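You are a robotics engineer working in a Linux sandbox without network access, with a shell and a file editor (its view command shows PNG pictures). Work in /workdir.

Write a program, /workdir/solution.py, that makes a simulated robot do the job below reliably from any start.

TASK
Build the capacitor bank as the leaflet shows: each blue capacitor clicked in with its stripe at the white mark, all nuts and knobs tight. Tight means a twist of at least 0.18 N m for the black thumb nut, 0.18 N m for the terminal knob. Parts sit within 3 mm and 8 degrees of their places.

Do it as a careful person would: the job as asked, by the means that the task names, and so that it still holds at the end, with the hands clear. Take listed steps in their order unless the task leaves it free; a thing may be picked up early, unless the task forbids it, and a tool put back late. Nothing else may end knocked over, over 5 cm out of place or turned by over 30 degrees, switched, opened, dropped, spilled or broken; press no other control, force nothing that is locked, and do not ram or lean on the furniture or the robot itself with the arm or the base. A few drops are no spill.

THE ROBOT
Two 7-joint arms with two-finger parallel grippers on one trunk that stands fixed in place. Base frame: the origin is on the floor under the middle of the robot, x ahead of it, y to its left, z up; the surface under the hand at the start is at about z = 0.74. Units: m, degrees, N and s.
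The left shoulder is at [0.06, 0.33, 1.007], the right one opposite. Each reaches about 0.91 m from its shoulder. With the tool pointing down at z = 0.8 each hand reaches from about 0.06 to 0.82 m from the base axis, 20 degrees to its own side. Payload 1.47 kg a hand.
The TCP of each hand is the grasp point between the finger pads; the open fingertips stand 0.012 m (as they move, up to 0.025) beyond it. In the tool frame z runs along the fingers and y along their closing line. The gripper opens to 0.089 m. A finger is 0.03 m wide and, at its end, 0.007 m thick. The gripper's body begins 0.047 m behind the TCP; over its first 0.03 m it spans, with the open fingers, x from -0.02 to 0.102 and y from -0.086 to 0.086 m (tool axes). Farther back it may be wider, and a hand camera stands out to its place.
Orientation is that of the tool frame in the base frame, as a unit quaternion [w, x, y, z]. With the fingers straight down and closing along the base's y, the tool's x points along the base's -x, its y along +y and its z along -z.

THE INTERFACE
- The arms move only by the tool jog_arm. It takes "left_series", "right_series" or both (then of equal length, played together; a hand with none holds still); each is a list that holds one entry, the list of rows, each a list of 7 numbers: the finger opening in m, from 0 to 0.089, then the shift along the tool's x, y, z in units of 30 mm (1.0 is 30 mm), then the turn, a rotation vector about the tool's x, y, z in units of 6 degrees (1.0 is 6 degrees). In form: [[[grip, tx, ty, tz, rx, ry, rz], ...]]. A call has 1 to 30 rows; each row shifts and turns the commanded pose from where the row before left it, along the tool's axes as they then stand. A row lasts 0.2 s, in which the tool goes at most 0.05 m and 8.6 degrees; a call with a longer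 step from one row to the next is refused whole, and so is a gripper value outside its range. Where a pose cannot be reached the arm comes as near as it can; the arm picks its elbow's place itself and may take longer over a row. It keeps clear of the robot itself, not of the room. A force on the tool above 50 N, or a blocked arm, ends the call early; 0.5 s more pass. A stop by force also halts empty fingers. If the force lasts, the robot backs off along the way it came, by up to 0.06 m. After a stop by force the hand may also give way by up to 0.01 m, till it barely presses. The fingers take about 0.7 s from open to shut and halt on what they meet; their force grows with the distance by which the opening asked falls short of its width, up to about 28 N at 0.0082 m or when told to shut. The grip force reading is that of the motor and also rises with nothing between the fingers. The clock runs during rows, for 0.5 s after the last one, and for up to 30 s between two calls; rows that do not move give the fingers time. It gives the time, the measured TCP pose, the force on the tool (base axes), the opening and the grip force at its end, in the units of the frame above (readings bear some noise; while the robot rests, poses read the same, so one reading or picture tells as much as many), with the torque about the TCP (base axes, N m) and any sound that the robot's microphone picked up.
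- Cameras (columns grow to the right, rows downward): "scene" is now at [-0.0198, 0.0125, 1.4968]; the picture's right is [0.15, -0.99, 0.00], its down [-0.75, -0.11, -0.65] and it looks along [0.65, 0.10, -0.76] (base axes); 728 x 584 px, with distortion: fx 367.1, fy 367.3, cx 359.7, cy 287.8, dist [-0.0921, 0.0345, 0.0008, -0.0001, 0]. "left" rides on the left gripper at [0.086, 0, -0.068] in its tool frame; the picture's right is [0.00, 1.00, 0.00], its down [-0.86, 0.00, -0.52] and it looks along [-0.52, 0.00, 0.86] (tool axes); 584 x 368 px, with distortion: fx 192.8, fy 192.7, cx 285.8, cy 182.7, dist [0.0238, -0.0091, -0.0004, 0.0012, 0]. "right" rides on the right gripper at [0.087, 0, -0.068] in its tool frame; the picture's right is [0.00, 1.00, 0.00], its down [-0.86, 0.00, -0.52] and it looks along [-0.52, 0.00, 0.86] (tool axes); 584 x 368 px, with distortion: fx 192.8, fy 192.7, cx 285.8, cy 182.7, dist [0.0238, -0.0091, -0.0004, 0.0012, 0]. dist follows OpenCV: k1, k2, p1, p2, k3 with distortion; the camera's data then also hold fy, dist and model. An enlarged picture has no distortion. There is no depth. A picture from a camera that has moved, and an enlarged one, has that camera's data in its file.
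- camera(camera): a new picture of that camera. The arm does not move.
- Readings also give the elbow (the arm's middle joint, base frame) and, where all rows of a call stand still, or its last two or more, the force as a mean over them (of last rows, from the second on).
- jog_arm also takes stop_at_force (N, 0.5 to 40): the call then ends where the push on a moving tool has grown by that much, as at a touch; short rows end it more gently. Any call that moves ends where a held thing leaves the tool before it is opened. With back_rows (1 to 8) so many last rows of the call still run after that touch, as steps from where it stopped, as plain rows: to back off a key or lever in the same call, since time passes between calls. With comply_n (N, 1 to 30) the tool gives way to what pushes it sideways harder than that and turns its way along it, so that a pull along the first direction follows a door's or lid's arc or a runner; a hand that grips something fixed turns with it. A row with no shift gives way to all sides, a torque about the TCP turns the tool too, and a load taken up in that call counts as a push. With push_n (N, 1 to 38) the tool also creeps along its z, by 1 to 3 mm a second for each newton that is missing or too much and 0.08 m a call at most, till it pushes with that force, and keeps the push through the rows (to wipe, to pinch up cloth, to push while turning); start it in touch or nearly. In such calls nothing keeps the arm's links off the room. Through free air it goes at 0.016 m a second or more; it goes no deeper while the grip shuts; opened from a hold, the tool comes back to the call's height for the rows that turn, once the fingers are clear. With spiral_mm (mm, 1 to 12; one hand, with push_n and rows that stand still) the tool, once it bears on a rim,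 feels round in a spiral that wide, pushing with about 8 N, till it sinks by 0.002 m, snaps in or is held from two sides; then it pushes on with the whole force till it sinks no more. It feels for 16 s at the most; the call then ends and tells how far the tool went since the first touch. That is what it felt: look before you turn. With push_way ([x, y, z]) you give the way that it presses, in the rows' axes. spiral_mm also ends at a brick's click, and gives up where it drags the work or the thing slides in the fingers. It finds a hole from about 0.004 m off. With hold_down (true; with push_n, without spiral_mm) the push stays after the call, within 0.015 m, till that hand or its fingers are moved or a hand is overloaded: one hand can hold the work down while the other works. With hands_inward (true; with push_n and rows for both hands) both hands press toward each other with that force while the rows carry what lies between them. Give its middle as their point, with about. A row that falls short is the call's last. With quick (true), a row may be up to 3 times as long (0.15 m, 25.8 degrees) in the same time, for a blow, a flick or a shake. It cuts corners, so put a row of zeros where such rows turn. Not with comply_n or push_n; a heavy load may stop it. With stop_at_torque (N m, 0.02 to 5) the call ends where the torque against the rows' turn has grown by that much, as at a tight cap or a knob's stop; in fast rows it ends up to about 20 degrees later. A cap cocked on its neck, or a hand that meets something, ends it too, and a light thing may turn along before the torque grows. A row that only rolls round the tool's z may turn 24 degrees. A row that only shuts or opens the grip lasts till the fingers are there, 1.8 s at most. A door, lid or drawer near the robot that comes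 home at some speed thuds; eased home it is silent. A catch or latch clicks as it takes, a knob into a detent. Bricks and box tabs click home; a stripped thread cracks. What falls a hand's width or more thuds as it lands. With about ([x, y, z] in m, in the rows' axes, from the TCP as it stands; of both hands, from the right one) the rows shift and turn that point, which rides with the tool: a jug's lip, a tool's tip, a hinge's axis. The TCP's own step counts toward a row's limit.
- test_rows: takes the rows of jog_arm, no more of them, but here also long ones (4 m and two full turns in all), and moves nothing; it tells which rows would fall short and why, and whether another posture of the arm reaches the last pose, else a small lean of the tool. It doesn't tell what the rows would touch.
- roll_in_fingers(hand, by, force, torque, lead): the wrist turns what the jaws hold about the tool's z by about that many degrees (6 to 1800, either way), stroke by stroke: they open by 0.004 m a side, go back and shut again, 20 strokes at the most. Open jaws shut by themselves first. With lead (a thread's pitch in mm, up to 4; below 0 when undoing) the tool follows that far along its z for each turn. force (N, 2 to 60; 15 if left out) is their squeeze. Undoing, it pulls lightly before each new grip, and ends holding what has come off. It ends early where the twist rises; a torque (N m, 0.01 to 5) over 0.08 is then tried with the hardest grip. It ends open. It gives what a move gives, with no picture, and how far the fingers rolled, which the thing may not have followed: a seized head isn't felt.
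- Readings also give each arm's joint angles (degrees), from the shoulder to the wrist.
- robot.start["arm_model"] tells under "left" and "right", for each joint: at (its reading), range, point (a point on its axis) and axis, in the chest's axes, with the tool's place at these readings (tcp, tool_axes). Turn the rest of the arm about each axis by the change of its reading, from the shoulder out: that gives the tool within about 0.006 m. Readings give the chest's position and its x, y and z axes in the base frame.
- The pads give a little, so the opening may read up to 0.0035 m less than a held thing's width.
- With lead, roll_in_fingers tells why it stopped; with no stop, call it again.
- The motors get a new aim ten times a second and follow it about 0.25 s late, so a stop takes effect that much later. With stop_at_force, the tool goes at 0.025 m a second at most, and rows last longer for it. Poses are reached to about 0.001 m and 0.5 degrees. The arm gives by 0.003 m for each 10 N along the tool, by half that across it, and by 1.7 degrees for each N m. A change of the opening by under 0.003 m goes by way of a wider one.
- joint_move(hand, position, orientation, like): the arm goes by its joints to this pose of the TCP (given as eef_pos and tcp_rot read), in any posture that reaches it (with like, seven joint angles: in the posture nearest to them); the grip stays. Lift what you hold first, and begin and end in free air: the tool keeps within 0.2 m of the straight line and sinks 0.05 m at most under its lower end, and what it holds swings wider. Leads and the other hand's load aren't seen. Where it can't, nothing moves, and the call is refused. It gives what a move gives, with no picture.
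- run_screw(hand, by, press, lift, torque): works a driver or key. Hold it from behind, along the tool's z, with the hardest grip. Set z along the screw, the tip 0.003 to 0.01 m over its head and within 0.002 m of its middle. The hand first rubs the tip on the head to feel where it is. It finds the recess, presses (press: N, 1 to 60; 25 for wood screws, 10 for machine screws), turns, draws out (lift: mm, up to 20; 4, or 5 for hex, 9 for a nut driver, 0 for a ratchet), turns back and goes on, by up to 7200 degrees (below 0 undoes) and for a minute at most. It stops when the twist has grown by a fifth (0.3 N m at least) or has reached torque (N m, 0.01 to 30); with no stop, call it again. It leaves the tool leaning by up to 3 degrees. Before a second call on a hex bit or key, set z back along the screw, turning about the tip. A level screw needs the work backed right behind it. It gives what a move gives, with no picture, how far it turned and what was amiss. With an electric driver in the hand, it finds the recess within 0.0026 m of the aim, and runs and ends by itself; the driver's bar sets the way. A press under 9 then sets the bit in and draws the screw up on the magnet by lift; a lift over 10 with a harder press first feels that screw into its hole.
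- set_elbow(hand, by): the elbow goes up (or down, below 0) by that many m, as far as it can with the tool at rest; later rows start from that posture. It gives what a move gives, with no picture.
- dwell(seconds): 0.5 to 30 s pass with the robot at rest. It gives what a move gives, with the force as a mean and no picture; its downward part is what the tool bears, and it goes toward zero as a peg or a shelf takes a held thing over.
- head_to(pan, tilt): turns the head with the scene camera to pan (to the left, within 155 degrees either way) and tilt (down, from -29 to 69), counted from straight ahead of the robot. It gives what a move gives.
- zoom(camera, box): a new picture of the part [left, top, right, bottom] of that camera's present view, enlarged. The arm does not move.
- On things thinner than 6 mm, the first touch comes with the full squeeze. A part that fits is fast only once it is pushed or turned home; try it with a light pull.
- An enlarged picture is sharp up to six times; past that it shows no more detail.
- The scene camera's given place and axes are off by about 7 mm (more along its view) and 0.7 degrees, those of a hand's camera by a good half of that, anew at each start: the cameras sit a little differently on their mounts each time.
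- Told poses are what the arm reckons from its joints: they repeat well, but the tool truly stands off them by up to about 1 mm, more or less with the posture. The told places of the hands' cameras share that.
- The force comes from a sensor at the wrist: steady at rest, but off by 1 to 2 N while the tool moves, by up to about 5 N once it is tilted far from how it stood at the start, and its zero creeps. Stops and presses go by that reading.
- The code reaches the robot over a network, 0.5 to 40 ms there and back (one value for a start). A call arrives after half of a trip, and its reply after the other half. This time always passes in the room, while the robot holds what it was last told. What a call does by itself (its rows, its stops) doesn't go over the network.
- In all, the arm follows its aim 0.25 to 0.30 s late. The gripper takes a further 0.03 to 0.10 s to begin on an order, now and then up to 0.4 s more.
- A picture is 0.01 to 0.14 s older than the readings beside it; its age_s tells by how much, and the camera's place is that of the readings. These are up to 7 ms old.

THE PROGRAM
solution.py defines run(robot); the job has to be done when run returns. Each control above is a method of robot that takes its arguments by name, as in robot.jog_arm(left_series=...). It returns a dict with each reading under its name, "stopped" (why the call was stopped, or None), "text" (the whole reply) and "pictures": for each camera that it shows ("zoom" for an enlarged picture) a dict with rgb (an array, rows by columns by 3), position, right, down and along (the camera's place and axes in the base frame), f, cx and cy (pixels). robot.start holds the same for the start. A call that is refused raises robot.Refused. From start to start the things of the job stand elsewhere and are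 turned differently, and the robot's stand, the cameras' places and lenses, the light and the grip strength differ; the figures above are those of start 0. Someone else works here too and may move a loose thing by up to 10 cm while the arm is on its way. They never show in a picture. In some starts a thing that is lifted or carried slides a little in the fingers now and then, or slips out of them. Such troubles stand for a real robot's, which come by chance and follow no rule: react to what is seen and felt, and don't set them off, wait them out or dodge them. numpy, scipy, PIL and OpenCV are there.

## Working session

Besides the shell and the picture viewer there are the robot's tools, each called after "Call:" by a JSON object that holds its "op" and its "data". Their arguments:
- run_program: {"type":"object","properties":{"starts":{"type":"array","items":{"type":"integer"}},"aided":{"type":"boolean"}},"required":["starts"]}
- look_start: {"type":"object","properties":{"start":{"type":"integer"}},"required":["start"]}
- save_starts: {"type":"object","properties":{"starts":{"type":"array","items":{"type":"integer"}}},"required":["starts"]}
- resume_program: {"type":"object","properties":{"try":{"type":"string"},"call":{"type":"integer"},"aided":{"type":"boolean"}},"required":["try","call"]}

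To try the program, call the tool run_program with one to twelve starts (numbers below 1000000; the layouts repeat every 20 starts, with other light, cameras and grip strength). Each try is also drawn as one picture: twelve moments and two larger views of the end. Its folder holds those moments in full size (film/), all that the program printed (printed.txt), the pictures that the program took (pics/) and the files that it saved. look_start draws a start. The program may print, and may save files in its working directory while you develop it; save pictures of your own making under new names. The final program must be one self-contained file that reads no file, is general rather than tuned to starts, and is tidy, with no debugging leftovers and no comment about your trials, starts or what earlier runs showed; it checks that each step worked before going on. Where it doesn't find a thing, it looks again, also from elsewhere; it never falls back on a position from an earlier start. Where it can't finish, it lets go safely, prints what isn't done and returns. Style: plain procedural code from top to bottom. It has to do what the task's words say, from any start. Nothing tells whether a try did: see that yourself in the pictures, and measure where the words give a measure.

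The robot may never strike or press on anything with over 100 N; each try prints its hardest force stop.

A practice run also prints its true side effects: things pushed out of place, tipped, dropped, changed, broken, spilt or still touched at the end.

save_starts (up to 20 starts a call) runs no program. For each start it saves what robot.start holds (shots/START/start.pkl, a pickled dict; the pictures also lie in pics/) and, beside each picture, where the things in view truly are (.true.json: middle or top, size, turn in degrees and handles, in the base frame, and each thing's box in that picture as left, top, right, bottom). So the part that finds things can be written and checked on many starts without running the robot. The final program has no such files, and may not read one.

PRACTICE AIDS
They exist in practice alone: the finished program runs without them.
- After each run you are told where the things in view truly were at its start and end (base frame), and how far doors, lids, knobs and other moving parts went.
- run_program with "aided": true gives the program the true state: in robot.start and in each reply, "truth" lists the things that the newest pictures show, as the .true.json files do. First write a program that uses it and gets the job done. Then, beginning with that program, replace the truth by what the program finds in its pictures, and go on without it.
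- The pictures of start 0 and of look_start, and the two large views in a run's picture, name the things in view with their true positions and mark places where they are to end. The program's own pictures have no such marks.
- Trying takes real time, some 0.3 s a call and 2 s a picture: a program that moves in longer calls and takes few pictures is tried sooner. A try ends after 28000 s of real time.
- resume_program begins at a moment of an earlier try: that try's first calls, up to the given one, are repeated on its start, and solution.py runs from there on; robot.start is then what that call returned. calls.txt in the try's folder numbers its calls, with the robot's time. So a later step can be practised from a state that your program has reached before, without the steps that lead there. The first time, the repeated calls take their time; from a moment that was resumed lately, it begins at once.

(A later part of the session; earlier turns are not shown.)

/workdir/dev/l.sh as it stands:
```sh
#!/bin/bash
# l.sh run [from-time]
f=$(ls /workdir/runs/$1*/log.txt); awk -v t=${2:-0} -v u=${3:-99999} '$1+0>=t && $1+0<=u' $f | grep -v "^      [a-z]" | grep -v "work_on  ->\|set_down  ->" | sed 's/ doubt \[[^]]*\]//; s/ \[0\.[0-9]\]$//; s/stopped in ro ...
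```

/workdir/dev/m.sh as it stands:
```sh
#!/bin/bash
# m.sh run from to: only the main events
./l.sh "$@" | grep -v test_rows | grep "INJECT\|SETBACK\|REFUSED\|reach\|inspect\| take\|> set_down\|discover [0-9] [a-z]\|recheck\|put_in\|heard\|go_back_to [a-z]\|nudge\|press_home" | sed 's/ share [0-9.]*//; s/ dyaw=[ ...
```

Call:
{"op": "run_program", "data": {"starts": [61,63,64,66,68,69,71,74], "aided": true}}

```text
start 61: the program ran to its end; ended at 1147 s after 417 calls; force stops 0; side effects: none; picture: runs/040_start61/film.png
truly, at the start (base frame, m): link board middle [0.533, -0.055, 0.781], turned -96.0 degrees; hold-down strap middle [0.351, -0.132, 0.745], turned -94.0 degrees; sleeved bus bar middle [0.39, 0.205, 0.757], turned -166.0 degrees; sleeved bus bar middle [0.347, -0.358, 0.757], turned 115.0 degrees; snubber capacitor middle [0.505, -0.305, 0.757], turned -73.0 degrees; link capacitor middle [0.557, 0.109, 0.765], turned -71.0 degrees; link capacitor middle [0.582, 0.245, 0.765], turned 176.0 degrees; link capacitor middle [0.732, 0.344, 0.765], turned 60.0 degrees; link capacitor middle [0.364, 0.14, 0.765], turned -5.0 degrees; link capacitor middle [0.488, 0.186, 0.765], turned 137.0 degrees; link capacitor middle [0.415, 0.347, 0.765], turned 154.0 degrees; black thumb nut middle [0.613, -0.26, 0.748], turned -163.0 degrees; terminal knob middle [0.772, -0.317, 0.751], turned -161.0 degrees; black thumb nut middle [0.669, -0.372, 0.748], turned 48.0 degrees; terminal knob middle [0.439, -0.345, 0.751], turned -69.0 degrees
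truly, at the end (base frame, m): link board middle [0.532, -0.054, 0.781], turned -97.0 degrees; hold-down strap middle [0.559, -0.058, 0.809], turned -97.0 degrees; sleeved bus bar middle [0.474, 0.027, 0.791], turned 83.0 degrees; sleeved bus bar middle [0.456, -0.118, 0.791], turned -97.0 degrees; snubber capacitor middle [0.465, -0.045, 0.772], turned -97.0 degrees; link capacitor middle [0.582, -0.113, 0.779], turned -97.0 degrees; link capacitor middle [0.527, -0.054, 0.779], turned -96.0 degrees; link capacitor middle [0.595, -0.01, 0.779], turned -97.0 degrees; link capacitor middle [0.589, -0.061, 0.779], turned -97.0 degrees; link capacitor middle [0.521, -0.105, 0.779], turned -97.0 degrees; link capacitor middle [0.534, -0.002, 0.779], turned -98.0 degrees; black thumb nut middle [0.57, 0.034, 0.822], turned -144.0 degrees; terminal knob middle [0.47, -0.003, 0.791], turned -141.0 degrees; black thumb nut middle [0.547, -0.149, 0.822], turned 51.0 degrees; terminal knob middle [0.46, -0.088, 0.791], turned -56.0 degrees
Setback: the fingers did not get the capacitor
Setback: the capacitor slipped out
Setback: the nut slipped out
The capacitor bank is built.
sim 1147.0 pics 114

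start 63: the program ran to its end; ended at 1254 s after 455 calls; force stops 0; side effects: none; picture: runs/040_start63/film.png
truly, at the start (base frame, m): link board middle [0.661, -0.002, 0.781], turned -88.0 degrees; hold-down strap middle [0.521, 0.017, 0.745], turned -88.0 degrees; sleeved bus bar middle [0.453, -0.032, 0.757], turned -80.0 degrees; sleeved bus bar middle [0.504, -0.225, 0.757], turned 146.0 degrees; snubber capacitor middle [0.698, -0.258, 0.757], turned 25.0 degrees; link capacitor middle [0.675, 0.181, 0.765], turned 171.0 degrees; link capacitor middle [0.751, 0.299, 0.765], turned -88.0 degrees; link capacitor middle [0.791, 0.389, 0.765], turned -88.0 degrees; link capacitor middle [0.535, 0.165, 0.765], turned 168.0 degrees; link capacitor middle [0.661, 0.312, 0.765], turned -172.0 degrees; link capacitor middle [0.688, 0.478, 0.765], turned -87.0 degrees; black thumb nut middle [0.624, -0.193, 0.748], turned -87.0 degrees; terminal knob middle [0.7, -0.387, 0.751], turned 77.0 degrees; black thumb nut middle [0.708, -0.168, 0.748], turned 32.0 degrees; terminal knob middle [0.69, -0.455, 0.751], turned -40.0 degrees
truly, at the end (base frame, m): link board middle [0.592, -0.031, 0.781], turned -89.0 degrees; hold-down strap middle [0.619, -0.032, 0.809], turned -89.0 degrees; sleeved bus bar middle [0.523, 0.04, 0.791], turned 91.0 degrees; sleeved bus bar middle [0.526, -0.106, 0.791], turned -89.0 degrees; snubber capacitor middle [0.525, -0.033, 0.772], turned -89.0 degrees; link capacitor middle [0.651, -0.082, 0.779], turned -88.0 degrees; link capacitor middle [0.649, -0.03, 0.779], turned -88.0 degrees; link capacitor middle [0.648, 0.022, 0.779], turned -89.0 degrees; link capacitor middle [0.589, -0.084,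 0.779], turned -88.0 degrees; link capacitor middle [0.587, -0.032, 0.779], turned -89.0 degrees; link capacitor middle [0.586, 0.02, 0.779], turned -88.0 degrees; black thumb nut middle [0.616, 0.061, 0.822], turned -94.0 degrees; terminal knob middle [0.523, 0.01, 0.791], turned 93.0 degrees; black thumb nut middle [0.621, -0.123, 0.822], turned 1.0 degrees; terminal knob middle [0.525, -0.076, 0.791], turned -59.0 degrees
Setback: the strap slipped out
Setback: the strap slipped out
The capacitor bank is built.
sim 1254.4 pics 124

start 64: the program ran to its end; ended at 1387 s after 550 calls; force stops 0; side effects: none; picture: runs/040_start64/film.png
truly, at the start (base frame, m): link board middle [0.631, 0.005, 0.781], turned -85.0 degrees; hold-down strap middle [0.463, 0.132, 0.745], turned 92.0 degrees; sleeved bus bar middle [0.635, 0.484, 0.757], turned -84.0 degrees; sleeved bus bar middle [0.714, -0.246, 0.757], turned -91.0 degrees; snubber capacitor middle [0.573, -0.246, 0.757], turned -73.0 degrees; link capacitor middle [0.696, 0.211, 0.765], turned 92.0 degrees; link capacitor middle [0.769, 0.251, 0.765], turned -159.0 degrees; link capacitor middle [0.844, 0.264, 0.765], turned -99.0 degrees; link capacitor middle [0.549, 0.196, 0.765], turned -99.0 degrees; link capacitor middle [0.709, 0.269, 0.765], turned -176.0 degrees; link capacitor middle [0.564, 0.319, 0.765], turned -67.0 degrees; black thumb nut middle [0.674, -0.165, 0.748], turned 77.0 degrees; terminal knob middle [0.608, -0.374, 0.751], turned 63.0 degrees; black thumb nut middle [0.714, -0.338, 0.748], turned 177.0 degrees; terminal knob middle [0.691, -0.389, 0.751], turned -65.0 degrees
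truly, at the end (base frame, m): link board middle [0.602, 0.045, 0.781], turned -86.0 degrees; hold-down strap middle [0.627, 0.046, 0.809], turned -86.0 degrees; sleeved bus bar middle [0.529, 0.113, 0.791], turned 94.0 degrees; sleeved bus bar middle [0.54, -0.032, 0.791], turned -85.0 degrees; snubber capacitor middle [0.535, 0.041, 0.772], turned -86.0 degrees; link capacitor middle [0.662, -0.002, 0.779], turned -84.0 degrees; link capacitor middle [0.658, 0.049, 0.779], turned -85.0 degrees; link capacitor middle [0.655, 0.101, 0.779], turned -87.0 degrees; link capacitor middle [0.6, -0.007, 0.779], turned -85.0 degrees; link capacitor middle [0.597, 0.045, 0.779], turned -87.0 degrees; link capacitor middle [0.593, 0.097, 0.779], turned -87.0 degrees; black thumb nut middle [0.621, 0.139, 0.822], turned 95.0 degrees; terminal knob middle [0.531, 0.083, 0.791], turned 76.0 degrees; black thumb nut middle [0.634, -0.044, 0.822], turned -172.0 degrees; terminal knob middle [0.537, -0.002, 0.791], turned -50.0 degrees
Setback: the capacitor slipped out
Setback: the fingers did not get the capacitor
Setback: the red bar slipped out
Setback: the snubber slipped out
Setback: the snubber slipped out
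The capacitor bank is built.
sim 1387.3 pics 139

start 66: the program ran to its end; ended at 1634 s after 692 calls; force stops 0; side effects: none; picture: runs/040_start66/film.png
truly, at the start (base frame, m): link board middle [0.637, 0.0, 0.781], turned -173.0 degrees; hold-down strap middle [0.455, 0.029, 0.745], turned -87.0 degrees; sleeved bus bar middle [0.478, 0.195, 0.757], turned -138.0 degrees; sleeved bus bar middle [0.463, -0.253, 0.757], turned 177.0 degrees; snubber capacitor middle [0.628, -0.231, 0.757], turned 101.0 degrees; link capacitor middle [0.67, 0.274, 0.765], turned 19.0 degrees; link capacitor middle [0.738, 0.367, 0.765], turned 42.0 degrees; link capacitor middle [0.675, 0.462, 0.765], turned -43.0 degrees; link capacitor middle [0.701, 0.198, 0.765], turned 24.0 degrees; link capacitor middle [0.521, 0.32, 0.765], turned 113.0 degrees; link capacitor middle [0.616, 0.366, 0.765], turned 113.0 degrees; black thumb nut middle [0.69, -0.198, 0.748], turned 95.0 degrees; terminal knob middle [0.808, -0.338, 0.751], turned -178.0 degrees; black thumb nut middle [0.87, -0.185, 0.748], turned 65.0 degrees; terminal knob middle [0.558, -0.292, 0.751], turned -171.0 degrees
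truly, at the end (base frame, m): link board middle [0.567, 0.002, 0.781], turned -173.0 degrees; hold-down strap middle [0.57, -0.024, 0.809], turned -173.0 degrees; sleeved bus bar middle [0.631, 0.078, 0.791], turned 7.0 degrees; sleeved bus bar middle [0.486, 0.06, 0.791], turned -173.0 degrees; snubber capacitor middle [0.559, 0.07, 0.772], turned -173.0 degrees; link capacitor middle [0.574, -0.055, 0.779], turned -172.0 degrees; link capacitor middle [0.566, 0.007, 0.779], turned -172.0 degrees; link capacitor middle [0.618, 0.014, 0.779], turned -170.0 degrees; link capacitor middle [0.523, -0.061, 0.779], turned -172.0 degrees; link capacitor middle [0.626, -0.048, 0.779], turned -172.0 degrees; link capacitor middle [0.515, 0.0, 0.779], turned -172.0 degrees; black thumb nut middle [0.661, -0.012, 0.822], turned 68.0 degrees; terminal knob middle [0.601, 0.075, 0.791], turned -173.0 degrees; black thumb nut middle [0.479, -0.036, 0.822], turned 6.0 degrees; terminal knob middle [0.516, 0.064, 0.791], turned -38.0 degrees
Setback: the capacitor slipped out
Setback: the fingers did not get the nut
Setback: the nut slipped out
Setback: the nut slipped out
Setback: the red bar slipped out
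Setback: the blue bar slipped out
Setback: the snubber slipped out
Setback: the blue knob slipped out
Setback: the blue knob slipped out
The capacitor bank is built.
sim 1634.2 pics 165

start 68: the program ran to its end; ended at 2150 s after 939 calls; force stops 0; side effects: none; picture: runs/040_start68/film.png
truly, at the start (base frame, m): link board middle [0.652, -0.026, 0.781], turned -100.0 degrees; hold-down strap middle [0.44, -0.295, 0.745], turned -91.0 degrees; sleeved bus bar middle [0.532, 0.187, 0.757], turned -86.0 degrees; sleeved bus bar middle [0.471, 0.004, 0.757], turned -178.0 degrees; snubber capacitor middle [0.565, -0.232, 0.757], turned -54.0 degrees; link capacitor middle [0.696, 0.177, 0.765], turned 14.0 degrees; link capacitor middle [0.802, 0.316, 0.765], turned 43.0 degrees; link capacitor middle [0.663, 0.479, 0.765], turned 163.0 degrees; link capacitor middle [0.476, 0.124, 0.765], turned 175.0 degrees; link capacitor middle [0.698, 0.259, 0.765], turned 9.0 degrees; link capacitor middle [0.532, 0.361, 0.765], turned 34.0 degrees; black thumb nut middle [0.679, -0.192, 0.748], turned -169.0 degrees; terminal knob middle [0.603, -0.328, 0.751], turned -21.0 degrees; black thumb nut middle [0.753, -0.224, 0.748], turned -89.0 degrees; terminal knob middle [0.522, -0.374, 0.751], turned -115.0 degrees
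truly, at the end (base frame, m): link board middle [0.611, -0.02, 0.781], turned -100.0 degrees; hold-down strap middle [0.637, -0.025, 0.809], turned -100.0 degrees; sleeved bus bar middle [0.556, 0.063, 0.791], turned 81.0 degrees; sleeved bus bar middle [0.532, -0.08, 0.791], turned -99.0 degrees; snubber capacitor middle [0.544, -0.008, 0.772], turned -99.0 degrees; link capacitor middle [0.598, -0.07, 0.779], turned -100.0 degrees; link capacitor middle [0.676, 0.022, 0.779], turned -100.0 degrees; link capacitor middle [0.615, 0.033, 0.779], turned -99.0 degrees; link capacitor middle [0.659, -0.08, 0.779], turned -100.0 degrees; link capacitor middle [0.668, -0.029, 0.779], turned -99.0 degrees; link capacitor middle [0.606, -0.019, 0.779], turned -100.0 degrees; black thumb nut middle [0.652, 0.067, 0.822], turned 21.0 degrees; terminal knob middle [0.551, 0.034, 0.791], turned -24.0 degrees; black thumb nut middle [0.622, -0.115, 0.822], turned -74.0 degrees; terminal knob middle [0.537, -0.051, 0.791], turned -97.0 degrees
Setback: the capacitor slipped out
Setback: the strap slipped out
Setback: the strap slipped out
Setback: the nut slipped out
Setback: the nut slipped out
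Setback: the nut slipped out
Setback: the nut slipped out
Setback: the nut slipped out
Setback: the snubber slipped out
Setback: the red knob slipped out
The capacitor bank is built.
sim 2150.0 pics 226

start 69: the program ran to its end; ended at 1494 s after 608 calls; force stops 0; side effects: none; picture: runs/040_start69/film.png
truly, at the start (base frame, m): link board middle [0.597, -0.133, 0.781], turned -96.0 degrees; hold-down strap middle [0.397, 0.016, 0.745], turned 100.0 degrees; sleeved bus bar middle [0.535, 0.279, 0.757], turned -128.0 degrees; sleeved bus bar middle [0.411, -0.287, 0.757], turned -80.0 degrees; snubber capacitor middle [0.493, -0.35, 0.757], turned -112.0 degrees; link capacitor middle [0.635, 0.072, 0.765], turned 173.0 degrees; link capacitor middle [0.704, 0.15, 0.765], turned -113.0 degrees; link capacitor middle [0.737, 0.252, 0.765], turned 34.0 degrees; link capacitor middle [0.563, 0.082, 0.765], turned 20.0 degrees; link capacitor middle [0.5, 0.093, 0.765], turned -1.0 degrees; link capacitor middle [0.378, 0.187, 0.765], turned 92.0 degrees; black thumb nut middle [0.613, -0.347, 0.748], turned 148.0 degrees; terminal knob middle [0.822, -0.457, 0.751], turned 37.0 degrees; black thumb nut middle [0.552, -0.48, 0.748], turned 74.0 degrees; terminal knob middle [0.563, -0.427, 0.751], turned 174.0 degrees
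truly, at the end (base frame, m): link board middle [0.597, -0.133, 0.781], turned -96.0 degrees; hold-down strap middle [0.623, -0.136, 0.809], turned 84.0 degrees; sleeved bus bar middle [0.537, -0.054, 0.791], turned 84.0 degrees; sleeved bus bar middle [0.523, -0.198, 0.791], turned -96.0 degrees; snubber capacitor middle [0.53, -0.126, 0.772], turned -96.0 degrees; link capacitor middle [0.654, -0.139, 0.779], turned -96.0 degrees; link capacitor middle [0.598, -0.081, 0.779], turned -96.0 degrees; link capacitor middle [0.659, -0.087, 0.779], turned -96.0 degrees; link capacitor middle [0.648, -0.191, 0.779], turned -96.0 degrees; link capacitor middle [0.587, -0.184, 0.779], turned -96.0 degrees; link capacitor middle [0.592, -0.133, 0.779], turned -96.0 degrees; black thumb nut middle [0.632, -0.044, 0.822], turned 134.0 degrees; terminal knob middle [0.534, -0.083, 0.791], turned 55.0 degrees; black thumb nut middle [0.614, -0.227, 0.822], turned 81.0 degrees; terminal knob middle [0.525, -0.169, 0.791], turned -173.0 degrees
Setback: the capacitor slipped out
Setback: the strap slipped out
Setback: the red bar slipped out
Setback: the red bar slipped out
Setback: a finger met something by the red bar
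Setback: the fingers did not get the snubber
Setback: the blue knob slipped out
The capacitor bank is built.
sim 1494.1 pics 149

start 71: the program ran to its end; ended at 1488 s after 583 calls; force stops 0; side effects: none; picture: runs/040_start71/film.png
truly, at the start (base frame, m): link board middle [0.564, -0.004, 0.781], turned -93.0 degrees; hold-down strap middle [0.397, 0.071, 0.745], turned -97.0 degrees; sleeved bus bar middle [0.49, 0.2, 0.757], turned 63.0 degrees; sleeved bus bar middle [0.396, -0.277, 0.757], turned -4.0 degrees; snubber capacitor middle [0.536, -0.223, 0.757], turned 164.0 degrees; link capacitor middle [0.643, 0.176, 0.765], turned -95.0 degrees; link capacitor middle [0.616, 0.246, 0.765], turned 113.0 degrees; link capacitor middle [0.644, 0.326, 0.765], turned 95.0 degrees; link capacitor middle [0.583, 0.176, 0.765], turned -13.0 degrees; link capacitor middle [0.494, 0.353, 0.765], turned 61.0 degrees; link capacitor middle [0.571, 0.381, 0.765], turned -88.0 degrees; black thumb nut middle [0.698, -0.225, 0.748], turned 31.0 degrees; terminal knob middle [0.599, -0.317, 0.751], turned -16.0 degrees; black thumb nut middle [0.643, -0.233, 0.748], turned 177.0 degrees; terminal knob middle [0.512, -0.309, 0.751], turned -129.0 degrees
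truly, at the end (base frame, m): link board middle [0.567, -0.005, 0.781], turned -94.0 degrees; hold-down strap middle [0.593, -0.006, 0.809], turned -94.0 degrees; sleeved bus bar middle [0.504, 0.073, 0.791], turned 86.0 degrees; sleeved bus bar middle [0.493, -0.071, 0.791], turned -94.0 degrees; snubber capacitor middle [0.498, 0.001, 0.772], turned -94.0 degrees; link capacitor middle [0.619, -0.061, 0.779], turned -94.0 degrees; link capacitor middle [0.623, -0.009, 0.779], turned -94.0 degrees; link capacitor middle [0.562, -0.004, 0.779], turned -94.0 degrees; link capacitor middle [0.558, -0.056, 0.779], turned -94.0 degrees; link capacitor middle [0.627, 0.043, 0.779], turned -94.0 degrees; link capacitor middle [0.565, 0.048, 0.779], turned -95.0 degrees; black thumb nut middle [0.599, 0.085, 0.822], turned 30.0 degrees; terminal knob middle [0.502, 0.043, 0.791], turned -2.0 degrees; black thumb nut middle [0.586, -0.098, 0.822], turned -34.0 degrees; terminal knob middle [0.496, -0.042, 0.791], turned -138.0 degrees
Setback: the fingers did not get the capacitor
Setback: the capacitor slipped out
Setback: the capacitor slipped out
Setback: the nut slipped out
Setback: the snubber slipped out
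Setback: the snubber slipped out
The capacitor bank is built.
sim 1488.4 pics 164

start 74: the program ran to its end; ended at 1353 s after 639 calls; force stops 0; side effects: none; picture: runs/040_start74/film.png
truly, at the start (base frame, m): link board middle [0.406, 0.172, 0.781], turned 92.0 degrees; hold-down strap middle [0.258, 0.105, 0.745], turned -88.0 degrees; sleeved bus bar middle [0.342, 0.466, 0.757], turned -171.0 degrees; sleeved bus bar middle [0.295, -0.112, 0.757], turned -10.0 degrees; snubber capacitor middle [0.462, -0.041, 0.757], turned 120.0 degrees; link capacitor middle [0.437, 0.415, 0.765], turned 120.0 degrees; link capacitor middle [0.712, 0.429, 0.765], turned 13.0 degrees; link capacitor middle [0.627, 0.548, 0.765], turned 53.0 degrees; link capacitor middle [0.315, 0.332, 0.765], turned -85.0 degrees; link capacitor middle [0.422, 0.489, 0.765], turned 161.0 degrees; link capacitor middle [0.551, 0.514, 0.765], turned 63.0 degrees; black thumb nut middle [0.539, 0.016, 0.748], turned 101.0 degrees; terminal knob middle [0.454, -0.259, 0.751], turned -120.0 degrees; black thumb nut middle [0.441, -0.176, 0.748], turned 46.0 degrees; terminal knob middle [0.375, -0.057, 0.751], turned -121.0 degrees; leaflet middle [0.693, 0.145, 0.873], turned -97.0 degrees
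truly, at the end (base frame, m): link board middle [0.414, 0.346, 0.781], turned 109.0 degrees; hold-down strap middle [0.39, 0.337, 0.809], turned -71.0 degrees; sleeved bus bar middle [0.512, 0.037, 0.757], turned 89.0 degrees; sleeved bus bar middle [0.295, -0.112, 0.757], turned -10.0 degrees; snubber capacitor middle [0.463, -0.044, 0.757], turned 120.0 degrees; link capacitor middle [0.436, 0.298, 0.779], turned 106.0 degrees; link capacitor middle [0.401, 0.396, 0.779], turned 111.0 degrees; link capacitor middle [0.343, 0.376, 0.779], turned 110.0 degrees; link capacitor middle [0.377, 0.278, 0.779], turned 111.0 degrees; link capacitor middle [0.36, 0.327, 0.779], turned 110.0 degrees; link capacitor middle [0.417, 0.347, 0.78], turned 113.0 degrees; black thumb nut middle [0.42, 0.25, 0.822], turned 114.0 degrees; terminal knob middle [0.454, -0.259, 0.751], turned -120.0 degrees; black thumb nut middle [0.359, 0.424, 0.822], turned 33.0 degrees; terminal knob middle [0.375, -0.057, 0.751], turned -121.0 degrees; leaflet middle [0.723, 0.15, 0.873], turned -104.0 degrees
Setback: the capacitor slipped out
Setback: the capacitor slipped out
Setback: the nut slipped out
Setback: the nut slipped out
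Setback: the red bar slipped out
Setback: a finger met something by the capacitor
Setback: a finger met something by the capacitor
Setback: the board is out of reach
Setback: no grip frees the capacitor
given up
sim 1353.0 pics 168
```

```bash
cd /workdir/dev; ./m.sh 040_start74 | sed -n '/red bar/,$p' | head -30 | cut -c1-150; ./l.sh 040_start74 | grep "sight_board" | awk '{print $1, $(NF-1)}' | sed 's/share//' | awk 'NR%6==0' | tr '\n' ' ' | cut -c1-900
```

```text
 863.1 #106 inspect left red bar(371,470,0|-171,0) 9.06 -> True TRUTH d=[-0, -0, 0.0] tilt=0
 868.8 #106 take left red bar(371,470,0|-171,0) (55,0,26|180,180) 21 14 w=21.3
 875.4 #106 jog_arm {} at (477,79,94|91,179) F=[1, 3, -0.4] w=5.3 {'heard': 'pop, pop'}
 875.4 #106 SETBACK the red bar slipped out
 884.5 #108 discover 2 red bar(410,101,18|5,31) TRUTH d=[-0, 2, 1.0] tilt=41
 896.6 #112 inspect left red bar(410,102,21|3,33) True TRUTH d=[-0, 2, 2.1] tilt=41
 904.4 #112 take left red bar(410,102,21|3,33) (67,11,33|-90,160) 4.50 16 w=5.3
 904.4 #112 > set_down left (500,75,33|0,160)
 916.2 #112 > press_home 
 962.6 #122 SETBACK the capacitor does not sit right
 983.6 #126 jog_arm {'push_n': 17} at (392,71,88|71,179) F=[-2, -5, 16.0] w=0.0 {'heard': 'snap'}
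 985.4 #126 press_home 0 [1.1]
 1004.9 #128 discover 2 capacitor(387,123,14|80,6) TRUTH d=[-3, 0, -0.9] tilt=4
 1029.2 #134 inspect left capacitor(391,125,15|-104,0) True TRUTH d=[-1, 1, 0.5] tilt=4
 1065.7 #134 take left capacitor(391,125,15|-104,0) (-1,10,63|96,179) 34.61 12 w=34.7
 1065.7 #134 > set_down left (425,325,63|20,180)
 1106.4 #140 inspect left capacitor(417,323,15|-73,3) True TRUTH d=[-1, 0, 0.4] tilt=5
 1141.6 #140 take left capacitor(417,323,15|-73,3) (-0,16,60|92,176) 34.76 12 w=34.7
 1141.6 #140 > set_down left (575,450,62|40,180)
 1175.2 #145 inspect left capacitor(572,447,16|-58,11) True TRUTH d=[3, 2, 1.4] tilt=5
 1179.4 #145 SETBACK a finger met something by the capacitor
 1193.2 #149 inspect left capacitor(550,477,51|-173,69) True TRUTH d=[-5, 14, 20.9] tilt=5
 1197.8 #149 SETBACK a finger met something by the capacitor
 1208.3 #153 inspect left capacitor(546,465,72|139,61) False TRUTH d=[-6, 5, 44.8] tilt=5
 1230.3 #157 discover 3 capacitor(561,450,13|124,9) TRUTH d=[-1, 4, -1.8] tilt=5
 1249.1 #162 inspect left capacitor(565,441,15|-52,2) -> True TRUTH d=[-0, -0, 1.0] tilt=5
 1284.3 #162 take left capacitor(565,441,15|-52,2) (0,11,65|87,172) 34.77 12 w=34.7
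 1284.3 #162 > set_down left (425,350,66|20,170)
 1297.7 #162 SETBACK the board is out of reach
 1307.9 #165 inspect left capacitor(412,337,0|-55,0) True TRUTH d=[-4, -9, -14.9] tilt=5
149.9 (407.1,172.2,0|91.7,0) 206.3 (407,172,0|91.7,0) 270.5 (406.9,172.2,0|91.6,0) 317.1 (406.7,171.7,0|91.7,0) 389.2 (406.9,171.8,0|91.7,0) 578.9 (407.1,172.2,0|91.8,0) 692.3 (408.4,172.3,0|91.8,0) 884.5 (390.9,125.2,0|81.9,0) 962.6 (390.8,124.6,0|82,0) 1090.8 (414.8,321.6,0|108.5,0) 1230.3 (563.2,440.9,0|124.6,0) 
```

```bash
cd /workdir/dev; wc -l src/*.py; cat mk.sh; cat l.sh; ./l.sh 040_start74 850 900 | cut -c1-220
```

```text
   298 src/a_model.py
   451 src/b_see.py
   287 src/c_move.py
   286 src/d_look.py
   700 src/e_work.py
  2022 total
#!/bin/bash
cd /workdir/dev; cat src/*.py > main.py; cat main.py "$@" > ../solution.py; python3 -m py_compile ../solution.py && python3 -m pyflakes main.py 2>/dev/null; true
#!/bin/bash
# l.sh run [from-time]
f=$(ls /workdir/runs/$1*/log.txt); awk -v t=${2:-0} -v u=${3:-99999} '$1+0>=t && $1+0<=u' $f | grep -v "^      [a-z]" | grep -v "work_on  ->\|set_down  ->" | sed 's/ doubt \[[^]]*\]//; s/ \[0\.[0-9]\]$//; s/stopped in row [0-9]* ([a-z]* hand): //; s/ {}$//; s/jog_arm {.stop_at_force.: \([0-9.]*\)}/jog F\1/; s/\.0\([,|)]\)/\1/g' | cut -c1-200
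  852.9 #102    roll_in_fingers {'by': 1800} at (379,265.5,102.6|-149.6,179.8) F=[-0.5, 0, 0.1] w=38.5 the twist at the wrist rose to the torque asked for {'fingers rolled': 134, 'strokes': 3}
  854.8 #102    joint_move left drift 38 -> 19 [29.8, -18.7, -18.9, 154.8, -9, 43.4, -131.2]
  855.8 #102    joint_move left drift 19 -> 5 [16.1, -17.8, -4.7, 154.9, -2.4, 43, -136.3]
  857.6 #103 sight_board view -> True (408.7,175,0|91.2,0)share 0.74
  857.6 #104 measure_seated left nut(379.8,266.4,74|-58.8,0) -> [-0.61, -0.16, 0.34, 0.05, -0.18, 0.0] best 0.56
  857.6 #104 > work_on red bar (-43,-67,34|180,0)
  863.1 #105 sight_board view False -> True (408.3,174.7,0|91.5,0)share 0.57
  863.1 #106 inspect left red bar(371.1,470.1,0|-171.1,0) 9.06 -> True  TRUTH d=[-0, -0.4, 0.0] dyaw=-0.1 tilt=0 share 0.69
  867.9 #106    jog F5 at (317.3,461.4,26.5|8.9,179.9) F=[-0.3, 0.2, -0.1] w=35.7 
  868.8 #106 take left red bar(371.1,470.1,0|-171.1,0) (55,0,26.6|180,180) 21 14 -> None w=21.3
  875.4 #106    jog_arm {} at (477.9,79.9,94.7|91.1,179.6) F=[1.3, 3.5, -0.4] w=5.3  {'heard': 'pop, pop'}
  875.4 #106 SETBACK the red bar slipped out
  876.2 #106 > search_bench False
  878.7 #106    joint_move left drift 42 -> 17 [13.8, 8.4, 17.1, 120.9, -3.1, 50.9, 121.6]
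  879.7 #106    joint_move left drift 17 -> 2 [28.8, 8.2, 1.7, 121, -0.2, 50.7, 119.5]
  879.7 #107 sight_board view False -> True (391.1,125.5,0|81.9,0)share 0.68
  879.7 #107 sight_board view True -> True (391.1,125.5,0|81.9,0)share 0.68
  879.7 #107 discover 1 
  884.5 #108 sight_board view True -> True (390.9,125.2,0|81.9,0)share 0.76
  884.5 #108 discover 2 red bar(410.9,101.9,18.8|5.1,31.3) TRUTH d=[-0.2, 2.7, 1.0] dyaw=-0.9 tilt=41
  884.5 #108 search_bench  -> None
  884.5 #108 board_goal 2 -> (390.9,125.2,0|81.9,0) 
  884.5 #108 > work_on red bar (-43,-67,34|180,0)
  885.8 #109 sight_board view False -> True (390.8,125.2,0|81.9,0)share 0.78
  896.6 #112 measure_anyhow left red bar(410,102.5,21.1|3.8,33.7) view -> True colour 0.34
  896.6 #112 inspect left red bar(410,102.5,21.1|3.8,33.7) None -> True  TRUTH d=[-0.9, 2, 2.1] dyaw=-2.2 tilt=41 share 0.78
  896.6 #112 > shift red bar(410,102.5,21.1|3.8,33.7) (-43,-67,34|180,0)
  896.6 #112 arm_agrees left [(478.3,97.8,115|-86.2,166.3),(478.3,97.8,55|-86.2,166.3),(500,75,93.5|0,160),(500,75,33.5|0,160)] -> True 
```

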